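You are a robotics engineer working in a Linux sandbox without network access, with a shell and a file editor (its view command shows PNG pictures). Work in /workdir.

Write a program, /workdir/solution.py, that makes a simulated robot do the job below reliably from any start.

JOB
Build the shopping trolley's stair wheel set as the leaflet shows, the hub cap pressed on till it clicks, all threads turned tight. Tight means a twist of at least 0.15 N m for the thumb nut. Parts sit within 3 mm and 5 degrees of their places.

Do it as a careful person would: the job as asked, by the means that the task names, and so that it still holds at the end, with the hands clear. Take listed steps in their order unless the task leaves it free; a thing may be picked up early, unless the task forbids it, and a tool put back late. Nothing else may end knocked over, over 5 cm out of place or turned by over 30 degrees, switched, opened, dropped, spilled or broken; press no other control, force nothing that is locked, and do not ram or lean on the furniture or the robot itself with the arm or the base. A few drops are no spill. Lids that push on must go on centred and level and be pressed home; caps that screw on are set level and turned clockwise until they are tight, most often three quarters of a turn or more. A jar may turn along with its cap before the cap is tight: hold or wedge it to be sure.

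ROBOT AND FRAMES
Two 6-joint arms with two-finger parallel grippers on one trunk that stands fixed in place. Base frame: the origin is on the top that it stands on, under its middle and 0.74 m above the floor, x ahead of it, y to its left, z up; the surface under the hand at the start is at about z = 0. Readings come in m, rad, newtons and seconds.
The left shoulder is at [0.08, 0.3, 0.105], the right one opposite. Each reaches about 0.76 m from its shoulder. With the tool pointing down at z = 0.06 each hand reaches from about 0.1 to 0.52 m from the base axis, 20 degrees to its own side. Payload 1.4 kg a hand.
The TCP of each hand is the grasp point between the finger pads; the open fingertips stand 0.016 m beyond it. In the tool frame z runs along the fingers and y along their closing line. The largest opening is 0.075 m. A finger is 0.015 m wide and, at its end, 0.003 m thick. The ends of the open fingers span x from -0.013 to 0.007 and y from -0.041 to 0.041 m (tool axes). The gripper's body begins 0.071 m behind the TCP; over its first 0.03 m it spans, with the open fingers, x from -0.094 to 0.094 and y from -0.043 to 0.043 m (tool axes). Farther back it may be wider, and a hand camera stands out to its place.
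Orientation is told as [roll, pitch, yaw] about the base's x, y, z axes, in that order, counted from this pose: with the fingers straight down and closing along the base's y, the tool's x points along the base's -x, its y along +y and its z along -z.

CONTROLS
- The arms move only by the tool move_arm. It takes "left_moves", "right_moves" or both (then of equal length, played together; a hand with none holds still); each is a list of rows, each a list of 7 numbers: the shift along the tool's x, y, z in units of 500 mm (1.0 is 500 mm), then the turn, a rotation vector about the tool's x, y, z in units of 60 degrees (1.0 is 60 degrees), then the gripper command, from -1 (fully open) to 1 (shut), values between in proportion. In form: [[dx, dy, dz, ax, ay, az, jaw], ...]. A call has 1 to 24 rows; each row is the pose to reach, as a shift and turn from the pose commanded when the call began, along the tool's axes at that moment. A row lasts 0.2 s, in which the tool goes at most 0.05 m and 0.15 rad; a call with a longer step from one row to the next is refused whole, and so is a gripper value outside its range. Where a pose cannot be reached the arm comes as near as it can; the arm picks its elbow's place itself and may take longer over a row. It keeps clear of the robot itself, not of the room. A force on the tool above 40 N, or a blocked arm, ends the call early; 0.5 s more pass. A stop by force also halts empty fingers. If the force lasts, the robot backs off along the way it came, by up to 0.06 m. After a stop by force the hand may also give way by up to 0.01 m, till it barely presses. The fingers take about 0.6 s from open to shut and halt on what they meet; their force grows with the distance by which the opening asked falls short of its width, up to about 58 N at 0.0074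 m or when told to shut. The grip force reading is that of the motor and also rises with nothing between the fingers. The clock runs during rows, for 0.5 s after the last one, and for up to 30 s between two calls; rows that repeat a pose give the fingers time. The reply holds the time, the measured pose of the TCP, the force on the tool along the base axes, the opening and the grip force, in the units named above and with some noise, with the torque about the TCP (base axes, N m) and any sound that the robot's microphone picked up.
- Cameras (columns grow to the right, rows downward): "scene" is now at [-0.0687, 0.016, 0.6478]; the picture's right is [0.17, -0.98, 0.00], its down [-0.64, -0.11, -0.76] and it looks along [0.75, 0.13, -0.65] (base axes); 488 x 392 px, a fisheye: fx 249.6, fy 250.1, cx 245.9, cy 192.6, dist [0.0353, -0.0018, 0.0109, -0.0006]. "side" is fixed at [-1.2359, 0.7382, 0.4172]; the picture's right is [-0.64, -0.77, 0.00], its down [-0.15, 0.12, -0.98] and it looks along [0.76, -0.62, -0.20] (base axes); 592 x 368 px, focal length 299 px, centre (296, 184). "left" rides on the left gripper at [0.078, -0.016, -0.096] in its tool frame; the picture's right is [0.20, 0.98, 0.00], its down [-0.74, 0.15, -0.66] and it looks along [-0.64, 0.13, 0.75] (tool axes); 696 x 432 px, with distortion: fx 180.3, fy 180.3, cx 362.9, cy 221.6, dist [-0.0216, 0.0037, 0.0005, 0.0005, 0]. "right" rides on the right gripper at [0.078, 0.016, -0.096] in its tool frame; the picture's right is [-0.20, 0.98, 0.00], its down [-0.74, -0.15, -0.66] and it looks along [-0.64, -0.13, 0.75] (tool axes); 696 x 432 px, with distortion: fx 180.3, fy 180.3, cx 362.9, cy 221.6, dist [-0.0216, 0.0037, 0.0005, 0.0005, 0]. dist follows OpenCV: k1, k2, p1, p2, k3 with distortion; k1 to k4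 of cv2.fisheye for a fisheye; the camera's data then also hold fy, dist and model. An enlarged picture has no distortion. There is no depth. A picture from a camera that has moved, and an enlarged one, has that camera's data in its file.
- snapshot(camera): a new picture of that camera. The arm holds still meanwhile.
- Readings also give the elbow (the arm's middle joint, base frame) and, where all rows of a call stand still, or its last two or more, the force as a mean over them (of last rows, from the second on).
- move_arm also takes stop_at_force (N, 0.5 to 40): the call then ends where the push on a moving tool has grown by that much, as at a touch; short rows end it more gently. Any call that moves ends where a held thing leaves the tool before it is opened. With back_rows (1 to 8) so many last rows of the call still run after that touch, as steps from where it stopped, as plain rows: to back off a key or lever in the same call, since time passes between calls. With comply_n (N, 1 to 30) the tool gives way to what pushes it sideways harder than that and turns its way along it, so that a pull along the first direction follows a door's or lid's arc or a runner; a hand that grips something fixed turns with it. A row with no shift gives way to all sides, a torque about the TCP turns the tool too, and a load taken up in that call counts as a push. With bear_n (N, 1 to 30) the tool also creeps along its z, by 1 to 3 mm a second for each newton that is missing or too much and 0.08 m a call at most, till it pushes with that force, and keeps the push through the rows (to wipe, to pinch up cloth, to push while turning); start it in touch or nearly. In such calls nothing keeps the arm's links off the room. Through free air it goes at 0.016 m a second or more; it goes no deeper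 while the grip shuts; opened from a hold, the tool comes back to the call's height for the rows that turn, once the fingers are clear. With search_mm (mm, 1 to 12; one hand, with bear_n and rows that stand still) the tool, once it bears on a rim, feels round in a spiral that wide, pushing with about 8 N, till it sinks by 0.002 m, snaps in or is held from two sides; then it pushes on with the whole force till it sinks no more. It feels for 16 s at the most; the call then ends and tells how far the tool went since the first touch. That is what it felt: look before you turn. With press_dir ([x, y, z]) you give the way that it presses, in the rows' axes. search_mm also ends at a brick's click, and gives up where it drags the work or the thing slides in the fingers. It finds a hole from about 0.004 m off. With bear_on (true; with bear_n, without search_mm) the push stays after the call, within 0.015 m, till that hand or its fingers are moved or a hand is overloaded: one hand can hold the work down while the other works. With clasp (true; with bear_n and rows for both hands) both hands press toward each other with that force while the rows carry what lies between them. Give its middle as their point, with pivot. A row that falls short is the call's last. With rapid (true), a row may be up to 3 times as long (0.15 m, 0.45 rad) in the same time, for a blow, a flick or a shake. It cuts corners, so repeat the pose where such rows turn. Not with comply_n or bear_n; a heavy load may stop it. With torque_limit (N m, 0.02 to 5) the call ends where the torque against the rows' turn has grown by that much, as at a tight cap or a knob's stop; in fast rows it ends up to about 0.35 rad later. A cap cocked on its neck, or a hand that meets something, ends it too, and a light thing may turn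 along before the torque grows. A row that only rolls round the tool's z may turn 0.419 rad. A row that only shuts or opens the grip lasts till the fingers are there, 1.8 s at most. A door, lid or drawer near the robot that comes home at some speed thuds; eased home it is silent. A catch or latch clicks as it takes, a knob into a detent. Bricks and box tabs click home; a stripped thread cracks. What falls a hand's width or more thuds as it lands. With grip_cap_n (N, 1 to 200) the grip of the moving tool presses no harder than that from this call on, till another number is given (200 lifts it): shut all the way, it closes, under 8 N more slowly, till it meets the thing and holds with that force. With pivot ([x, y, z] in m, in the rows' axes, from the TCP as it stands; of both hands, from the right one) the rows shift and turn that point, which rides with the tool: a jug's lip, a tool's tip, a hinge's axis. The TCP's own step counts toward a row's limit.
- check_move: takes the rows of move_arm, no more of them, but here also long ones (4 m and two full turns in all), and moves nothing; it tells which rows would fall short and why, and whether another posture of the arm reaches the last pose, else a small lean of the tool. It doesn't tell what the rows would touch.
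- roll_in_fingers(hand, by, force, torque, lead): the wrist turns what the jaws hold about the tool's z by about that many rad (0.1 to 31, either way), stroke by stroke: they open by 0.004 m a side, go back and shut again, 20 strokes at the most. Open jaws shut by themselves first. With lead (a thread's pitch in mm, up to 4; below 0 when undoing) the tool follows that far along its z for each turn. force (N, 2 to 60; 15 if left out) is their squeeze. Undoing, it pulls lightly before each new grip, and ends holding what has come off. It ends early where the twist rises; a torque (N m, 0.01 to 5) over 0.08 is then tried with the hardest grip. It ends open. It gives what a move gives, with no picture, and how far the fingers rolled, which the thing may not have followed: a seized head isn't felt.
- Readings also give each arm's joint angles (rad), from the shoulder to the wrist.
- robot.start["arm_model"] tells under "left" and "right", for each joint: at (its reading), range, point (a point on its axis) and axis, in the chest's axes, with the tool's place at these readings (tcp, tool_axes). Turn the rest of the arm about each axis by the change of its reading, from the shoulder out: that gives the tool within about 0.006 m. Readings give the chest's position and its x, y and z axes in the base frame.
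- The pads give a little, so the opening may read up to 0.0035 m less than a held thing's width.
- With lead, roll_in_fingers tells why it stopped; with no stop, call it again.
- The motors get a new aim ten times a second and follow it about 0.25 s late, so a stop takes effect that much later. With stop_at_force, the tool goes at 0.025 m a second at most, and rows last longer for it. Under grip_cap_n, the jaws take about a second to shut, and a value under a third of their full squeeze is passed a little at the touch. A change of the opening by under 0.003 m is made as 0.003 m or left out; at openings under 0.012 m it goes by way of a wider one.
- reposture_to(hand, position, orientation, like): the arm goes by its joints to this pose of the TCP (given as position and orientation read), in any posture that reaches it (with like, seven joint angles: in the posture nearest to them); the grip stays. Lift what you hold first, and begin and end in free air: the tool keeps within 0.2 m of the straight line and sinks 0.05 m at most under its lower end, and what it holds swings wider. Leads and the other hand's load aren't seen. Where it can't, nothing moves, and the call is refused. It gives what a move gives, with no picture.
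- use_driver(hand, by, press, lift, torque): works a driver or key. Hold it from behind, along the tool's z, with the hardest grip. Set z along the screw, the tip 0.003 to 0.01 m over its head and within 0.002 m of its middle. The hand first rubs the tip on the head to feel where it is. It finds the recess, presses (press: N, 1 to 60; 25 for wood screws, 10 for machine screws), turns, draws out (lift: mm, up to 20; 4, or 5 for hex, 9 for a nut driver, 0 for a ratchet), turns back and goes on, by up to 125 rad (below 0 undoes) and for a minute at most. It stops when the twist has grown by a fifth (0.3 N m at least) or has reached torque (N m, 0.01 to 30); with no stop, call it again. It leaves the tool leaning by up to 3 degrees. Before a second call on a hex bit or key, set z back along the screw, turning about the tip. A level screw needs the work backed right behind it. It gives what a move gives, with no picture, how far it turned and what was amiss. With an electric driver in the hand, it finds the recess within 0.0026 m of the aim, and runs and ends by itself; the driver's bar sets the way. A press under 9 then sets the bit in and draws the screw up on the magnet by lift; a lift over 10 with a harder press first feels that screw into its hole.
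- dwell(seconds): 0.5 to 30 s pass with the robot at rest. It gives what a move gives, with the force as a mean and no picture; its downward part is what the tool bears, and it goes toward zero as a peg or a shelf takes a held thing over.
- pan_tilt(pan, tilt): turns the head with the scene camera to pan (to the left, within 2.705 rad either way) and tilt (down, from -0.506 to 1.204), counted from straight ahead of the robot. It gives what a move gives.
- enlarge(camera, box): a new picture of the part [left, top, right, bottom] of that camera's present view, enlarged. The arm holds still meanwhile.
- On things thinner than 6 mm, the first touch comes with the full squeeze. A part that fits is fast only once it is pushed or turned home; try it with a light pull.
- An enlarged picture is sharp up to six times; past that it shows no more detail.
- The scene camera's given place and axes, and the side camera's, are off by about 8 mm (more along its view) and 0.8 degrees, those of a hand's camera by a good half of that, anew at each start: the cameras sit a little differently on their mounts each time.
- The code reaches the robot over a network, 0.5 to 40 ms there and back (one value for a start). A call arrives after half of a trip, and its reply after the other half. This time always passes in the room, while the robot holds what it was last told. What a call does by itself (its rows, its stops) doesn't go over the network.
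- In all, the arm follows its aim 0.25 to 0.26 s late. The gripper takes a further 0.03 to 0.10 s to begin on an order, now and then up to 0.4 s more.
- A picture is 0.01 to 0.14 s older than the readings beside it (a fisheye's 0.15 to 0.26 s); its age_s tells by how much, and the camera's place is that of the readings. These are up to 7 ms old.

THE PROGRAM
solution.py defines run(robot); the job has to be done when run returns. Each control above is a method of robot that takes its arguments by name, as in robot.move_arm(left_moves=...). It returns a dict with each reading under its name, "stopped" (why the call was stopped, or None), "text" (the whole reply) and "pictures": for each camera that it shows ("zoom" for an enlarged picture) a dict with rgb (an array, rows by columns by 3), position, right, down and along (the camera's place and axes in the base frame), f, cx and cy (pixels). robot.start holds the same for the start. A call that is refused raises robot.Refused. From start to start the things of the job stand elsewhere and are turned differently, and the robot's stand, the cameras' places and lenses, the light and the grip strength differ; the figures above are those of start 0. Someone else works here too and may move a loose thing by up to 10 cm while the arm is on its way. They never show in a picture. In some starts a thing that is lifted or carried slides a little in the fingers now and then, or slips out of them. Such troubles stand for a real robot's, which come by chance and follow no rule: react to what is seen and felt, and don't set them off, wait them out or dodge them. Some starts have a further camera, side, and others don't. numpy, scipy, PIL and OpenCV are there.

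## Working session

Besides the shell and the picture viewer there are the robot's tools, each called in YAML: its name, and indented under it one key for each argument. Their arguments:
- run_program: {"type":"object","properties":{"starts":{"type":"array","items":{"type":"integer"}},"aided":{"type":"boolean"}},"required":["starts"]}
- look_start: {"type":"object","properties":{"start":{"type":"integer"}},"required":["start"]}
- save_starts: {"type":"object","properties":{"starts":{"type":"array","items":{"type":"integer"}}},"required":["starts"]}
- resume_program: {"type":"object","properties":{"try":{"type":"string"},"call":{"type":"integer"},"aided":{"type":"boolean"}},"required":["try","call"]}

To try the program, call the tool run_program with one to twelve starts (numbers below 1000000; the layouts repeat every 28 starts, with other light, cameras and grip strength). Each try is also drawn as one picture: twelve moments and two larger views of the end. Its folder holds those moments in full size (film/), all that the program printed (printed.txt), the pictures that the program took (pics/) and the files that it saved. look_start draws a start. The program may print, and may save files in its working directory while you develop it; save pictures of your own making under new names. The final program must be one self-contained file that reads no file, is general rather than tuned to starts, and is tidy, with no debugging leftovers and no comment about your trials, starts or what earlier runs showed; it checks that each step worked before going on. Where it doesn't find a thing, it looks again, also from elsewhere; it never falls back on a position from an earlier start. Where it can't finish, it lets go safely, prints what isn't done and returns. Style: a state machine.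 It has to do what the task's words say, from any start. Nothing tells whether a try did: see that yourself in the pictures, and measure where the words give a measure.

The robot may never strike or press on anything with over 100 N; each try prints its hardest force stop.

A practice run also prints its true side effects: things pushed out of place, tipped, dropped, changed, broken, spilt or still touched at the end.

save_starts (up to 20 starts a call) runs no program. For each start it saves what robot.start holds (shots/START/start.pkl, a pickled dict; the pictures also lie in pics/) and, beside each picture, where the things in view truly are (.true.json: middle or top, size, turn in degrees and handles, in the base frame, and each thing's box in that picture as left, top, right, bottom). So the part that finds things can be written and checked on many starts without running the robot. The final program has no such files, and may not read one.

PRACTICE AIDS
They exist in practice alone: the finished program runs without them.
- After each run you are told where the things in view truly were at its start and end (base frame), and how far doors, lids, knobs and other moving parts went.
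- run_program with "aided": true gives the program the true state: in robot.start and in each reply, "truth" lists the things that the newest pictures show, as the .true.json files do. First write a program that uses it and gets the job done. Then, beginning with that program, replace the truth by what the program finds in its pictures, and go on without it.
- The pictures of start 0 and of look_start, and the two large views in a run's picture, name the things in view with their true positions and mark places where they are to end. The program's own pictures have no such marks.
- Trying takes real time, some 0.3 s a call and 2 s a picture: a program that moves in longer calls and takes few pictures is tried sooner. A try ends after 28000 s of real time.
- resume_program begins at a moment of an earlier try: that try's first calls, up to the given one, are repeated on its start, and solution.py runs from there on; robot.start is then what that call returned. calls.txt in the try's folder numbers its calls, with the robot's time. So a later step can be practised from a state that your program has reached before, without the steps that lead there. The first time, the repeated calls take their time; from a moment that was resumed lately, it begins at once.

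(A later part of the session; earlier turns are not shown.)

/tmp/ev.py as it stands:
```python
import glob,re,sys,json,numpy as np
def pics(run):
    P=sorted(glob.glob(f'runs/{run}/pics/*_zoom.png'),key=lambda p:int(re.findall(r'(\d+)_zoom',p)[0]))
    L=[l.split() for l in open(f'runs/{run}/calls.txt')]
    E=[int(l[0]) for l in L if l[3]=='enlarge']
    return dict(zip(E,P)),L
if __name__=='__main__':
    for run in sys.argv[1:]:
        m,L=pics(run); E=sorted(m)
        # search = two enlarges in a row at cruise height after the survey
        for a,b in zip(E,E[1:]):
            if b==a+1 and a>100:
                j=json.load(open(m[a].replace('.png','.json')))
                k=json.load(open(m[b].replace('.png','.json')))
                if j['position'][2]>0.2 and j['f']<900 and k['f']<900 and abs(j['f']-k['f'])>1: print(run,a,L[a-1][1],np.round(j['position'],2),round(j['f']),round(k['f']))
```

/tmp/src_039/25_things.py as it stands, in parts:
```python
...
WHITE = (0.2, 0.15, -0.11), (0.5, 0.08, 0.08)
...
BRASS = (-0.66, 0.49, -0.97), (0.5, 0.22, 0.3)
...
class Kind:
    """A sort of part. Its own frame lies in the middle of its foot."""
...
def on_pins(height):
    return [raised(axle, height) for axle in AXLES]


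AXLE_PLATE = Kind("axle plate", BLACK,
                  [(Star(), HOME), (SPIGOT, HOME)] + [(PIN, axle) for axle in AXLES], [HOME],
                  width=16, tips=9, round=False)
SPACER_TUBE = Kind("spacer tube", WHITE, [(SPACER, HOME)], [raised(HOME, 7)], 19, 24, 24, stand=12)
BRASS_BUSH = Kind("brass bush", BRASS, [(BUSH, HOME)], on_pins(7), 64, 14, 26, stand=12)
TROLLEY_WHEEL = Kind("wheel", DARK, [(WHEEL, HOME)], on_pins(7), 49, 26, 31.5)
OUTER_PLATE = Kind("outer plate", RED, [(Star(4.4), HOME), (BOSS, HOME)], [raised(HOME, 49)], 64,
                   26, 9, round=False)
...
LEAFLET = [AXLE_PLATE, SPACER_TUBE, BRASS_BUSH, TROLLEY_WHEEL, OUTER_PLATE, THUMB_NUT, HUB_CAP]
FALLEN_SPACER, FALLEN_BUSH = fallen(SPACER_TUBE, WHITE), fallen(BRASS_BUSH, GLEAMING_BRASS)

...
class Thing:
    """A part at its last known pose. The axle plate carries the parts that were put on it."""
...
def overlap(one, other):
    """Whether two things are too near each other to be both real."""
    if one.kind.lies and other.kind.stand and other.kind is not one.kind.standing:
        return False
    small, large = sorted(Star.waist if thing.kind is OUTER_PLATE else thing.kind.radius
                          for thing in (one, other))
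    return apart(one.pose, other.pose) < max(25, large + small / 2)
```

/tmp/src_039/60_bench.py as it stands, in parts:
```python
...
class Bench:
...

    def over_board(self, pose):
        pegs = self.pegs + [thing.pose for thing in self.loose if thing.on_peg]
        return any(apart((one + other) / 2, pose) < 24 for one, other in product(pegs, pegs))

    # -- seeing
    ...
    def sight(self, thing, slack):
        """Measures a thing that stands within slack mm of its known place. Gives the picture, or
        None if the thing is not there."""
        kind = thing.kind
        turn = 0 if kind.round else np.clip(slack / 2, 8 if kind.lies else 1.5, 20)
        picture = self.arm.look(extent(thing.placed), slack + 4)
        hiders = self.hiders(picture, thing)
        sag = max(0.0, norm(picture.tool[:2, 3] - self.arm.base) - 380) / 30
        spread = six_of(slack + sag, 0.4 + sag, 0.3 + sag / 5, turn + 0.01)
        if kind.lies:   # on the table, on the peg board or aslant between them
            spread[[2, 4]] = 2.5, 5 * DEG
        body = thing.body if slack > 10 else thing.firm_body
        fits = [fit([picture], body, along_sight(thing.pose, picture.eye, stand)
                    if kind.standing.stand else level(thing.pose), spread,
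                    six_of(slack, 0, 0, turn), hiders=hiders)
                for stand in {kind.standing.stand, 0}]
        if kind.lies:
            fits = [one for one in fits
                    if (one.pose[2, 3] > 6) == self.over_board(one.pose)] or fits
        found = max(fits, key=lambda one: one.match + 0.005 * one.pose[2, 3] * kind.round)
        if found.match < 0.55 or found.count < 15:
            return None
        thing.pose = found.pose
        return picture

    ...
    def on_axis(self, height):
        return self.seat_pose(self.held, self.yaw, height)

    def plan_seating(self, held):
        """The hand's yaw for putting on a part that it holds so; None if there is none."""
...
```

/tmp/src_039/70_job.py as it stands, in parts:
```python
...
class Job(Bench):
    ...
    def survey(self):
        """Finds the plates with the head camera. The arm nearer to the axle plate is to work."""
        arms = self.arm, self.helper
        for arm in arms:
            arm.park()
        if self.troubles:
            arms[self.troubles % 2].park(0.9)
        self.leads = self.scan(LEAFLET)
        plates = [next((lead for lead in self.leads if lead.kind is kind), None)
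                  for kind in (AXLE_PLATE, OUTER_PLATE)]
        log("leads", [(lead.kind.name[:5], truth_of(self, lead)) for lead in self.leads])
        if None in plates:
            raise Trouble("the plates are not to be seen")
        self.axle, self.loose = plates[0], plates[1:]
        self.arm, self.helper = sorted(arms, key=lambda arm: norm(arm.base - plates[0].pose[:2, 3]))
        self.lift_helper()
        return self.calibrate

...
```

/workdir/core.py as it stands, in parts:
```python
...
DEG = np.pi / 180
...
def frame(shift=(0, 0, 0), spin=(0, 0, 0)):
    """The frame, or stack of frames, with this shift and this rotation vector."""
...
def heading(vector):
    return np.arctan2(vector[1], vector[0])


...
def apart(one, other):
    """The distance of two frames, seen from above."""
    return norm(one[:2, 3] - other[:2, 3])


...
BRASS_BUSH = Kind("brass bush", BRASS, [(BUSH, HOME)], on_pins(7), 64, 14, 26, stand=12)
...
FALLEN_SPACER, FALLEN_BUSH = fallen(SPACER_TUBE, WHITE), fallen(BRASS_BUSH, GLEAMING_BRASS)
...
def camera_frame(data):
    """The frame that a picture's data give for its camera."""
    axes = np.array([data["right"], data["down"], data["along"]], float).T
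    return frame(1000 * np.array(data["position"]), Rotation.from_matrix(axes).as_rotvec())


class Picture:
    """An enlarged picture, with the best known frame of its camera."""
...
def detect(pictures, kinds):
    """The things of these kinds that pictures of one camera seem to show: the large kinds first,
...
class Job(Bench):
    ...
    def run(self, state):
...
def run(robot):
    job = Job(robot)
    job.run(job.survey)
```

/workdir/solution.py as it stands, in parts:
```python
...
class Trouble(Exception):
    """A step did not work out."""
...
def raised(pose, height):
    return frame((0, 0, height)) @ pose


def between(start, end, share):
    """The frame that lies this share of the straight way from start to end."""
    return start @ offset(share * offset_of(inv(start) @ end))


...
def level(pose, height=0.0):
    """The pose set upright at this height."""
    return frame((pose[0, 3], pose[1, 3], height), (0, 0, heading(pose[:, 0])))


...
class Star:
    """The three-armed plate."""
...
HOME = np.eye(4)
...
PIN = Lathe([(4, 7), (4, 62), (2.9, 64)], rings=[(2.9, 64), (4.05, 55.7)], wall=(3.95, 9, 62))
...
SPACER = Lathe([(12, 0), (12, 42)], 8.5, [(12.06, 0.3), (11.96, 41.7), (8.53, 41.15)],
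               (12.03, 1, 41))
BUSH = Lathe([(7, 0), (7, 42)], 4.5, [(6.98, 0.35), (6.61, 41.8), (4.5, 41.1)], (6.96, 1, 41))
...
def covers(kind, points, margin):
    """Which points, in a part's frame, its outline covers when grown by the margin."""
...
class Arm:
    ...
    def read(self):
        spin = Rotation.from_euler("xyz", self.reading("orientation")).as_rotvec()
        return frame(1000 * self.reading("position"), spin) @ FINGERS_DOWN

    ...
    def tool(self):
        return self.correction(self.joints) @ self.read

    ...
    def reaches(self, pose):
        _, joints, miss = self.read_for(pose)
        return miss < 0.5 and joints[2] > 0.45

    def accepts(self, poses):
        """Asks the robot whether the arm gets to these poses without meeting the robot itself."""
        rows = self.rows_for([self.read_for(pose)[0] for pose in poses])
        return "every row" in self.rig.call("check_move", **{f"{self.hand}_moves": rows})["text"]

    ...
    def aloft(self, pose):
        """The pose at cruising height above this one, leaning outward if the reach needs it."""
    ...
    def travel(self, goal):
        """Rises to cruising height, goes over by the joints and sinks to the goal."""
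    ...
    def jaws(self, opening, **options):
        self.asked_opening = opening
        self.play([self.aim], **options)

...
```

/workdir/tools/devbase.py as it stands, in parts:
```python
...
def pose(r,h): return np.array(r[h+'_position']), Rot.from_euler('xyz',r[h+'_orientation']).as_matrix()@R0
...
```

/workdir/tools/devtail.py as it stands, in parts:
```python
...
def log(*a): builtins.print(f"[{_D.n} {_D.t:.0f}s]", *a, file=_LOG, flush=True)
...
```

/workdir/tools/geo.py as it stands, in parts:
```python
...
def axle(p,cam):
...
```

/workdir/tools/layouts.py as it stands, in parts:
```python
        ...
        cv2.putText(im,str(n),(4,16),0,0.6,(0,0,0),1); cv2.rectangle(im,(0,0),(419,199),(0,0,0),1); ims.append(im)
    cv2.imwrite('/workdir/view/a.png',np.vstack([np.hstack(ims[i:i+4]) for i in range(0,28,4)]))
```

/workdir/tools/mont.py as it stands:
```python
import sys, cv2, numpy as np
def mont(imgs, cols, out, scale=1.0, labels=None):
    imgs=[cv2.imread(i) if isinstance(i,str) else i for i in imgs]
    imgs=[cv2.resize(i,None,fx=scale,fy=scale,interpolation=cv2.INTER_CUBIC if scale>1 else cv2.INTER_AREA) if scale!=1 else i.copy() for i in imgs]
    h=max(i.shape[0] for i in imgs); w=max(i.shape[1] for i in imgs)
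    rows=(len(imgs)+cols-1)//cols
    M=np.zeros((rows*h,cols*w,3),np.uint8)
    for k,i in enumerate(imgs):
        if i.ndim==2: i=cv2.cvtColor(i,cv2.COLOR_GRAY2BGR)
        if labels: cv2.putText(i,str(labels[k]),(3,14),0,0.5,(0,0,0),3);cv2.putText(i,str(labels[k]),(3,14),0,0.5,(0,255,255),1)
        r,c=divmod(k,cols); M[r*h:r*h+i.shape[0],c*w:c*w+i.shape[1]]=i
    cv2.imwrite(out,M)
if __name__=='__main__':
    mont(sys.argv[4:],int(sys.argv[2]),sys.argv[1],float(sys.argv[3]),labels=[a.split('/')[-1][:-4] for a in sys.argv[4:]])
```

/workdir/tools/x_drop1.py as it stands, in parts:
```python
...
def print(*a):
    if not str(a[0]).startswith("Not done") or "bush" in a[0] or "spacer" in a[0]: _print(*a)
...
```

```bash
cd /workdir; cmp solution.py tools/solution_039.py && echo same; awk 'NR>=186 && NR<=226 {printf "%s:%s:%s ", $1,$2,substr($4,1,5)}' runs/039_start1016/calls.txt; echo; awk 'NR>=318 && NR<=345 {printf "%s:%s:%s ", $1,$2,substr($4,1,5)}' runs/039_start1016/calls.txt; echo; python3 /tmp/ev.py 039_start1016 039_start1013 | head; cat src/30_vision.py
```

```text
same
186:219.5:move_ 187:220.8:pan_t 188:220.8:enlar 189:222.3:pan_t 190:222.3:enlar 191:223.8:pan_t 192:223.8:enlar 193:225.3:pan_t 194:225.3:enlar 195:226.8:pan_t 196:226.8:enlar 197:228.2:pan_t 198:228.2:enlar 199:229.8:pan_t 200:229.9:enlar 201:231.5:pan_t 202:231.6:enlar 203:240.2:move_ 204:241.5:pan_t 205:241.5:enlar 206:243.0:pan_t 207:243.0:enlar 208:244.5:pan_t 209:244.5:enlar 210:246.0:pan_t 211:246.0:enlar 212:247.5:pan_t 213:247.6:enlar 214:248.9:pan_t 215:248.9:enlar 216:250.6:pan_t 217:250.6:enlar 218:252.2:pan_t 219:252.3:enlar 220:261.2:move_ 221:261.2:enlar 222:261.3:enlar 223:264.8:move_ 224:264.9:enlar 225:264.9:enlar 226:268.7:move_ 
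318:359.7:move_ 319:359.8:enlar 320:361.1:move_ 321:362.0:move_ 322:362.9:move_ 323:365.1:move_ 324:366.1:move_ 325:369.7:move_ 326:371.0:pan_t 327:371.0:enlar 328:372.5:pan_t 329:372.5:enlar 330:374.0:pan_t 331:374.0:enlar 332:375.5:pan_t 333:375.6:enlar 334:377.0:pan_t 335:377.1:enlar 336:378.4:pan_t 337:378.4:enlar 338:380.1:pan_t 339:380.1:enlar 340:381.8:pan_t 341:381.8:enlar 342:390.8:move_ 343:392.1:pan_t 344:392.2:enlar 345:393.6:pan_t 
039_start1016 184 215.0 [0.16 0.29 0.23] 392 541
039_start1016 221 261.2 [0.1  0.12 0.23] 398 538
039_start1016 224 264.9 [0.18 0.16 0.23] 396 541
039_start1016 227 268.7 [0.23 0.23 0.23] 396 541
039_start1016 230 271.7 [0.24 0.32 0.23] 392 546
039_start1016 233 274.4 [0.21 0.41 0.23] 392 546
039_start1016 236 276.8 [0.14 0.46 0.23] 392 545
039_start1016 360 412.2 [0.1  0.12 0.23] 398 540
039_start1016 363 415.9 [0.18 0.16 0.22] 392 546
039_start1016 366 419.5 [0.23 0.23 0.22] 392 543
# ---------------------------------------------------------------------------------------------
# Pictures, and fitting a body's edges to them
# ---------------------------------------------------------------------------------------------

def camera_frame(data):
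    """The frame that a picture's data give for its camera."""
    axes = np.array([data["right"], data["down"], data["along"]], float).T
    return frame(1000 * np.array(data["position"]), Rotation.from_matrix(axes).as_rotvec())


class Picture:
    """An enlarged picture, with the best known frame of its camera."""

    def __init__(self, data, camera):
        self.rgb = cv2.GaussianBlur(np.asarray(data["rgb"], np.float32), (0, 0), 0.6)
        self.focal, self.centre = data["f"], np.array([data["cx"], data["cy"]]) - 0.5
        self.size = np.array(self.rgb.shape[1::-1])
        self.camera = camera

    @property
    def eye(self):
        return self.camera[:3, 3]

    def project(self, points):
        local = carry(inv(self.camera), points)
        return local[..., :2] / np.maximum(local[..., 2:], 1e-3) * self.focal + self.centre

    def shows(self, pixels, border=4):
        return ((pixels > border) & (pixels < self.size - 1 - border)).all(-1)

    def scale(self, point):
        """Pixels per mm at a point."""
        return self.focal / max(carry(inv(self.camera), point)[2], 30.0)

    def normals(self, points, tangents):
        along = self.project(points + 0.05 * tangents) - self.project(points)
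        return along[:, ::-1] * (1, -1) / (norm(along, axis=1, keepdims=True) + 1e-9)

    def edge_field(self, blur):
        """Per pixel a complex number: its size tells how clear an edge is there, its angle is
        twice that of the edge's normal."""
        shade = np.log(cv2.GaussianBlur(self.rgb, (0, 0), max(0.5, blur / 3)) + 25)
        slope = (cv2.Sobel(shade, -1, 1, 0) + 1j * cv2.Sobel(shade, -1, 0, 1)) / 8
        field = (slope ** 2).sum(2) / ((np.abs(slope) ** 2).sum(2) + (0.03 / max(1, blur / 2)) ** 2)
        return sum(unit * cv2.GaussianBlur(np.ascontiguousarray(part), (0, 0), blur / 2)
                   for unit, part in ((1, field.real), (1j, field.imag)))

    def nearest_edges(self, pixels, normals, reach):
        """How far along each normal the likeliest edge lies, and a weight for its clearness."""
        steps = np.arange(-reach - 3, reach + 3.01, 0.5)
        across = pixels[:, None] + normals[:, None] * steps[:, None]
        profile = 0
        for aside in (-2, -1, 0, 1, 2):
            spots = (across + aside * (normals[:, ::-1] * (1, -1))[:, None]).astype(np.float32)
            profile = profile + cv2.remap(self.rgb, spots[..., 0], spots[..., 1], cv2.INTER_LINEAR,
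                                          borderMode=cv2.BORDER_REPLICATE) / 5
        slope = 2 * norm(gaussian_filter1d(profile, 1.5, axis=1, order=1), axis=2)
        clear = slope / (profile.mean(2) + 25)
        peak = (slope >= maximum_filter(slope, (1, 3))) & (np.abs(steps) <= reach)
        score = peak * np.minimum(clear, 0.2) * np.exp(-0.5 * (steps / (0.6 * reach)) ** 2)
        rows, best = np.arange(len(pixels)), np.clip(score.argmax(1), 1, len(steps) - 2)
        before, at, after = (slope[rows, best + k] for k in (-1, 0, 1))
        shift = 0.25 * (before - after) / np.minimum(before - 2 * at + after, -1e-6)
        weight = np.clip((clear[rows, best] - 0.012) / 0.03, 0, 1) * (score[rows, best] > 0)
        return steps[best] + np.clip(shift, -0.5, 0.5), weight


Fit = namedtuple("Fit", "pose match count doubt")
Fit.__doc__ = """A body's pose, the share and the number of its edge points that were found in
the pictures, and the covariance of the pose about the pivot."""


def six_of(xy, z, tilt, yaw):
    """Six numbers for a fit, from mm and degrees."""
    return np.array([xy, xy, z, tilt * DEG, tilt * DEG, yaw * DEG])


def coarse_offsets(picture, edges, pivot, reach, keep):
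    """The offsets about the pivot, within reach, that best lay the edges on the picture's."""
    points, tangents = edges
    thin = max(1, len(points) // 150)
    points, tangents = points[::thin], tangents[::thin]
    local = carry(inv(pivot), points)
    scale = picture.scale(points.mean(0))
    travel = np.asarray(reach) * np.r_[1, 1, 1, [norm(local, axis=1).mean()] * 3]
    moving = travel > 0
    step = max(0.6, 1.5 / scale, (np.prod(2 * travel[moving]) / 9000) ** (1 / moving.sum()))
    counts = 2 * np.ceil(travel / step).astype(int) + 1
    grid = np.stack(np.meshgrid(*[np.linspace(-r, r, n) for r, n in zip(reach, counts)],
                                indexing="ij"), -1).reshape(-1, 6)
    edginess = picture.edge_field(step * scale)
    wanted = (picture.normals(points, tangents) @ (1, -1j)) ** 2

    def scores(moves):
        turned = local @ moves[:, :3, :3].transpose(0, 2, 1)
        pixels = picture.project(turned + moves[:, None, :3, 3])
        shown = picture.shows(pixels)
        column, row = np.rint(pixels * shown[..., None]).astype(int).transpose(2, 0, 1)
        return ((edginess[row, column] * wanted).real * shown).mean(1)

    score = np.concatenate([scores(pivot @ offset(grid[first:first + 500]))
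                            for first in range(0, len(grid), 500)])
    peaks = np.flatnonzero(score >= maximum_filter(score.reshape(counts), 5).ravel())
    return grid[peaks[np.argsort(-score[peaks])[:keep]]]


def refine(pictures, edges, pivot, start, spread, reaches=(1.8, 1.2, 0.8, 0.5, 0.4)):
    """Gauss-Newton on the distances of model edges from picture edges. The offset about the pivot
    is drawn toward zero with these standard deviations."""
    step, prior = np.array(start, float), np.diag(1 / np.square(spread))
    for reach_mm in reaches:
        moved = pivot @ offset(step) @ inv(pivot)
        rows = []
        for picture, (points, tangents) in zip(pictures, edges):
            points, tangents = carry(moved, points), tangents @ moved[:3, :3].T
            shown = picture.shows(picture.project(points))
            if not shown.any():
                continue
            points, tangents = points[shown], tangents[shown]
            pixels, normals = picture.project(points), picture.normals(points, tangents)
            scale = picture.scale(points.mean(0))
            reach = max(2.0, reach_mm * scale, 2.2 * reach_mm)
            gap, weight = picture.nearest_edges(pixels, normals, reach)
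            push = np.stack([((picture.project(points + 0.01 * axis) - pixels) * normals).sum(1)
                             for axis in pivot[:3, :3].T], 1) / 0.01
            lever = carry(inv(pivot), points) - step[:3]
            each = np.ones(len(gap))
            rows.append((np.c_[push, np.cross(lever, push)], gap, weight,
                         each * max(0.5, reach / 3.5), each * np.hypot(1, 0.25 * scale),
                         each * max(1.0, 0.2 * scale)))
        if not rows:
            return step, 0.0, 0, inv(prior)
        slope, gap, weight, soft, noise, near = joined(rows)
        change = np.zeros(6)
        for _ in range(6):
            trust = weight / (1 + ((gap - slope @ change) / soft) ** 2) / noise ** 2
            firmness = slope.T @ (slope * trust[:, None]) + prior
            change = np.linalg.solve(firmness, slope.T @ (trust * gap) - prior @ step)
        step += change
    found = (np.abs(gap - slope @ change) < near) & (weight > 0.3)
    return step, found.mean(), found.sum(), inv(firmness)


def fit(pictures, body, guess, spread, reach=None, pivot=None, hiders=()):
    """Fits a body to pictures. Spread (how sure the guess is) and reach (how far to search) are
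    six numbers each: shifts and turns about the pivot, which is the guess unless given."""
    pivot = guess if pivot is None else pivot

    def pose_at(step):
        return pivot @ offset(step) @ inv(pivot) @ guess

    def edges_at(step):
        back = guess @ inv(pose_at(step))
        points, tangents = visible_edges(placed(body, pose_at(step)), pictures[0].eye, hiders)
        return carry(back, points), tangents @ back[:3, :3].T

    starts = [np.zeros(6)]
    edges = edges_at(starts[0])
    if len(edges[0]) < 10:
        return Fit(guess, 0.0, 0, np.diag(np.square(spread)))
    if reach is not None:
        starts += list(coarse_offsets(pictures[0], edges, pivot, reach, 3))
    trials = [refine(pictures, [edges] * len(pictures), pivot, start, spread) for start in starts]
    trials.append(refine(pictures, [edges] * len(pictures), pivot, starts[0], spread,
                         (4, 3, 2, 1.2, 0.8, 0.5, 0.4)))
    step = max(trials, key=lambda trial: trial[2])[0]
    step, match, count, doubt = refine(pictures, [edges_at(step)] * len(pictures), pivot, step,
                                       spread)
    return Fit(pose_at(step), match, count, doubt)


def recognise(picture, thing, slack):
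    """Fits a thing to the picture of a camera whose own place is unsure by slack mm. Gives None
    if the thing is not found."""
    for nearer in (0, 0.6 * slack, -0.6 * slack):
        pose, pivot = frame(-nearer * picture.camera[:3, 2]) @ thing.pose, picture.camera.copy()
        for _ in range(2):
            pivot[:3, 3] = extent(placed(thing.body, pose)).mean(0)
            rough = fit([picture], thing.body, pose, six_of(slack, slack / 2, 4, 5),
                        six_of(slack, slack / 4, 0, 5), pivot, picture.fingers)
            found = fit([picture], thing.body, rough.pose, six_of(5, 5, 3, 3),
                        hiders=picture.fingers)
            if found.match > 0.62:
                return found
            pose = found.pose
    return None
```

```bash
cd /workdir; cat > /tmp/t1016.py <<'EOF'
import sys,json; sys.path.insert(0,'/tmp'); sys.path.insert(0,'/workdir')
from ev import pics
from core import *
from PIL import Image
m,L=pics('039_start1016')
def load(c):
    j=json.load(open(m[c].replace('.png','.json'))); j['rgb']=np.array(Image.open(m[c]).convert('RGB')); return Picture(j,camera_frame(j))
for cs in [(184,185),(224,225),(227,228),(230,231),range(188,203,2),range(205,220,2)]:
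    leads=detect([load(c) for c in cs],[BRASS_BUSH,FALLEN_BUSH])
    print(list(cs)[0],[(l.kind.name[:6],*l.pose[:2,3].round().astype(int).tolist(),int(heading(l.pose[:,0])/DEG)) for l in leads if apart(l.pose,frame((272,260,0)))<120])
import subprocess
subprocess.run(['python3','tools/mont.py','view/a.png','2','0.8']+[m[c] for c in (184,185,227,228)])
EOF
python3 /tmp/t1016.py
```

```text
184 [('fallen', 270, 250, 117), ('fallen', 270, 251, 117)]
224 [('fallen', 267, 246, 118)]
227 [('fallen', 269, 254, 117), ('fallen', 269, 254, 117)]
230 [('fallen', 271, 255, 117), ('brass ', 266, 271, 0)]
188 [('fallen', 273, 267, 117), ('fallen', 271, 263, 117)]
205 [('fallen', 270, 263, 117), ('fallen', 273, 267, 117)]
```

View /workdir/view/a.png

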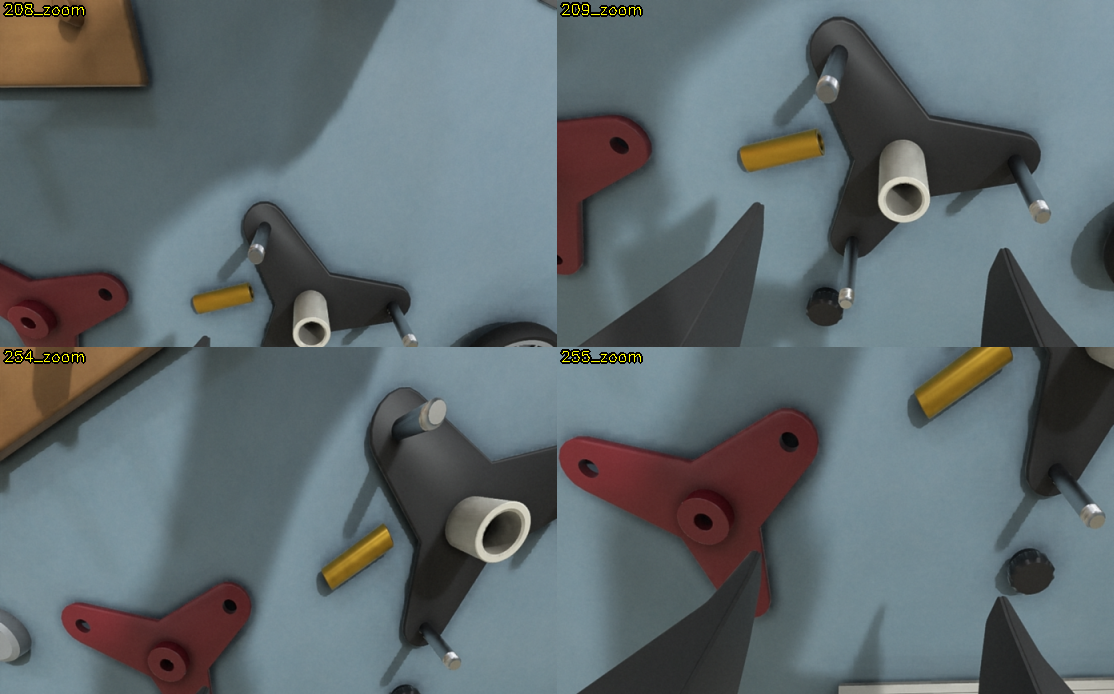

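```bash
cd /workdir; python3 - <<'EOF'
def sub(p,a,b):
    s=open(p).read(); assert s.count(a)==1,(p,a,s.count(a)); open(p,'w').write(s.replace(a,b))
sub('src/25_things.py','''    """Whether two things are too near each other to be both real."""
''','''    """Whether two things are too near each other to be both real. A tube may well have dropped
    onto a plate or between its arms."""
    if one.kind.standing.stand and other.kind in PLATES:
        return any(overlap(one, Thing(part.kind, other.pose @ part.pose)) for part in other.carried)
''')
sub('src/25_things.py','''FALLEN_SPACER, FALLEN_BUSH = ''','''PLATES = [AXLE_PLATE, OUTER_PLATE]
FALLEN_SPACER, FALLEN_BUSH = ''')
sub('src/70_job.py','''        plates = [next((lead for lead in self.leads if lead.kind is kind), None)
                  for kind in (AXLE_PLATE, OUTER_PLATE)]
''','''        plates = [next((lead for lead in self.leads if lead.kind is kind), None) for kind in PLATES]
''')
sub('src/60_bench.py','''    def over_board(self, pose):
        pegs = self.pegs + [thing.pose for thing in self.loose if thing.on_peg]
        return any(apart((one + other) / 2, pose) < 24 for one, other in product(pegs, pegs))
''','''    def ground(self, pose):
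        """The height of what is under a place: the peg board, a plate or the table."""
        pegs = self.pegs + [thing.pose for thing in self.loose if thing.on_peg]
        if any(apart((one + other) / 2, pose) < 24 for one, other in product(pegs, pegs)):
            return BOARD_HEIGHT
        return Star.height * any(covers(thing.kind, (inv(thing.pose) @ level(pose))[:3, 3], 0)
                                 for thing in self.loose + [self.axle] if thing.kind in PLATES)
''')
sub('src/60_bench.py','''        if kind.lies:   # on the table, on the peg board or aslant between them
            spread[[2, 4]] = 2.5, 5 * DEG
''','''        stands = {kind.standing.stand, 0}
        if kind.lies:   # flat on whatever is under it, or aslant
            spread[[2, 4]] = 2.5, 5 * DEG
            stands.add(Star.height)
''')
sub('src/60_bench.py','''                for stand in {kind.standing.stand, 0}]
        if kind.lies:
            fits = [one for one in fits
                    if (one.pose[2, 3] > 6) == self.over_board(one.pose)] or fits
''','''                for stand in stands]
        if kind.lies:
            fits = [one for one, stand in zip(fits, stands) if self.ground(one.pose) == stand] or fits
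''')
sub('src/25_things.py','''SPACER_TUBE = Kind("spacer tube", WHITE, [(SPACER, HOME)], [raised(HOME, 7)], 19, 24, 24, stand=12)
BRASS_BUSH = Kind("brass bush", BRASS, [(BUSH, HOME)], on_pins(7), 64, 14, 26, stand=12)
''','''SPACER_TUBE = Kind("spacer tube", WHITE, [(SPACER, HOME)], [raised(HOME, 7)], 19, 24, 24, BOARD)
BRASS_BUSH = Kind("brass bush", BRASS, [(BUSH, HOME)], on_pins(7), 64, 14, 26, BOARD)
''')
sub('src/25_things.py','''AXLE_PLATE = Kind(''','''BOARD = 12.0    # the height of the peg board on which the tubes stand
AXLE_PLATE = Kind(''')
sub('src/60_bench.py','BOARD_HEIGHT','BOARD')
sub('src/60_bench.py','''            fits = [one for one, stand in zip(fits, stands) if self.ground(one.pose) == stand] or fits
''','''            fits = [one for one, stand in zip(fits, stands)
                    if self.ground(one.pose) == stand] or fits
''')
EOF
python3 tools/build.py final; python3 tools/lint.py solution.py
cat > tools/x_drop2.py <<'EOF'
# dev only: let one tube fall on purpose during the carry, to practise picking it up
_bring = Job.bring; _dropped = []
def bring(self):
    kind = self.part.kind
    rng = np.random.default_rng(int(abs(self.arm.zero[1] * 1e5 + self.arm.zero[2] * 1e6)))
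    which = rng.choice([0, 1, 1, 1, 2, 2, 3, 3]); done = 12 - len(self.todo)
    if not _dropped and done == which:
        _dropped.append(kind); arm = self.arm; share = rng.uniform(0.45, 1.0)
        self.yaw = self.plan_seating(self.held); goal = self.on_axis(max(kind.entry, PIN.height) + 12)
        start = arm.aloft(arm.tool); pose = between(start, arm.aloft(goal), share)
        pose = frame((*rng.uniform(-12, 12, 2), 0)) @ pose @ frame(spin=(rng.choice([-.12, .12]), rng.uniform(-.05, .15), 0))
        arm.travel(pose if arm.reaches(pose) and arm.accepts([pose]) else arm.aloft(goal)); arm.jaws(kind.width + 25); arm.jaws(0)
        log("DROPPED at", arm.tool[:3, 3], "hub", self.axle.pose[:2, 3])
        raise Trouble("DEV DROP")
    return _bring(self)
Job.bring = bring
EOF
sed -n '/^_choose/,$p' tools/x_drop1.py >> tools/x_drop2.py; python3 tools/build.py dev tools/x_drop2.py; grep -n "left the tool" -B1 -A1 runs/039_start1013/printed.txt | head -5
```

```text
unused []
undefined []
attr set never read ['__doc__']
local unused edges {'eye'}
long []
1:In 'bring': stopped in row 5 (left hand): the held thing left the tool; the commanded pose is now the measured one.
2-In 'approach': the thumb nut is no longer where it was.
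```

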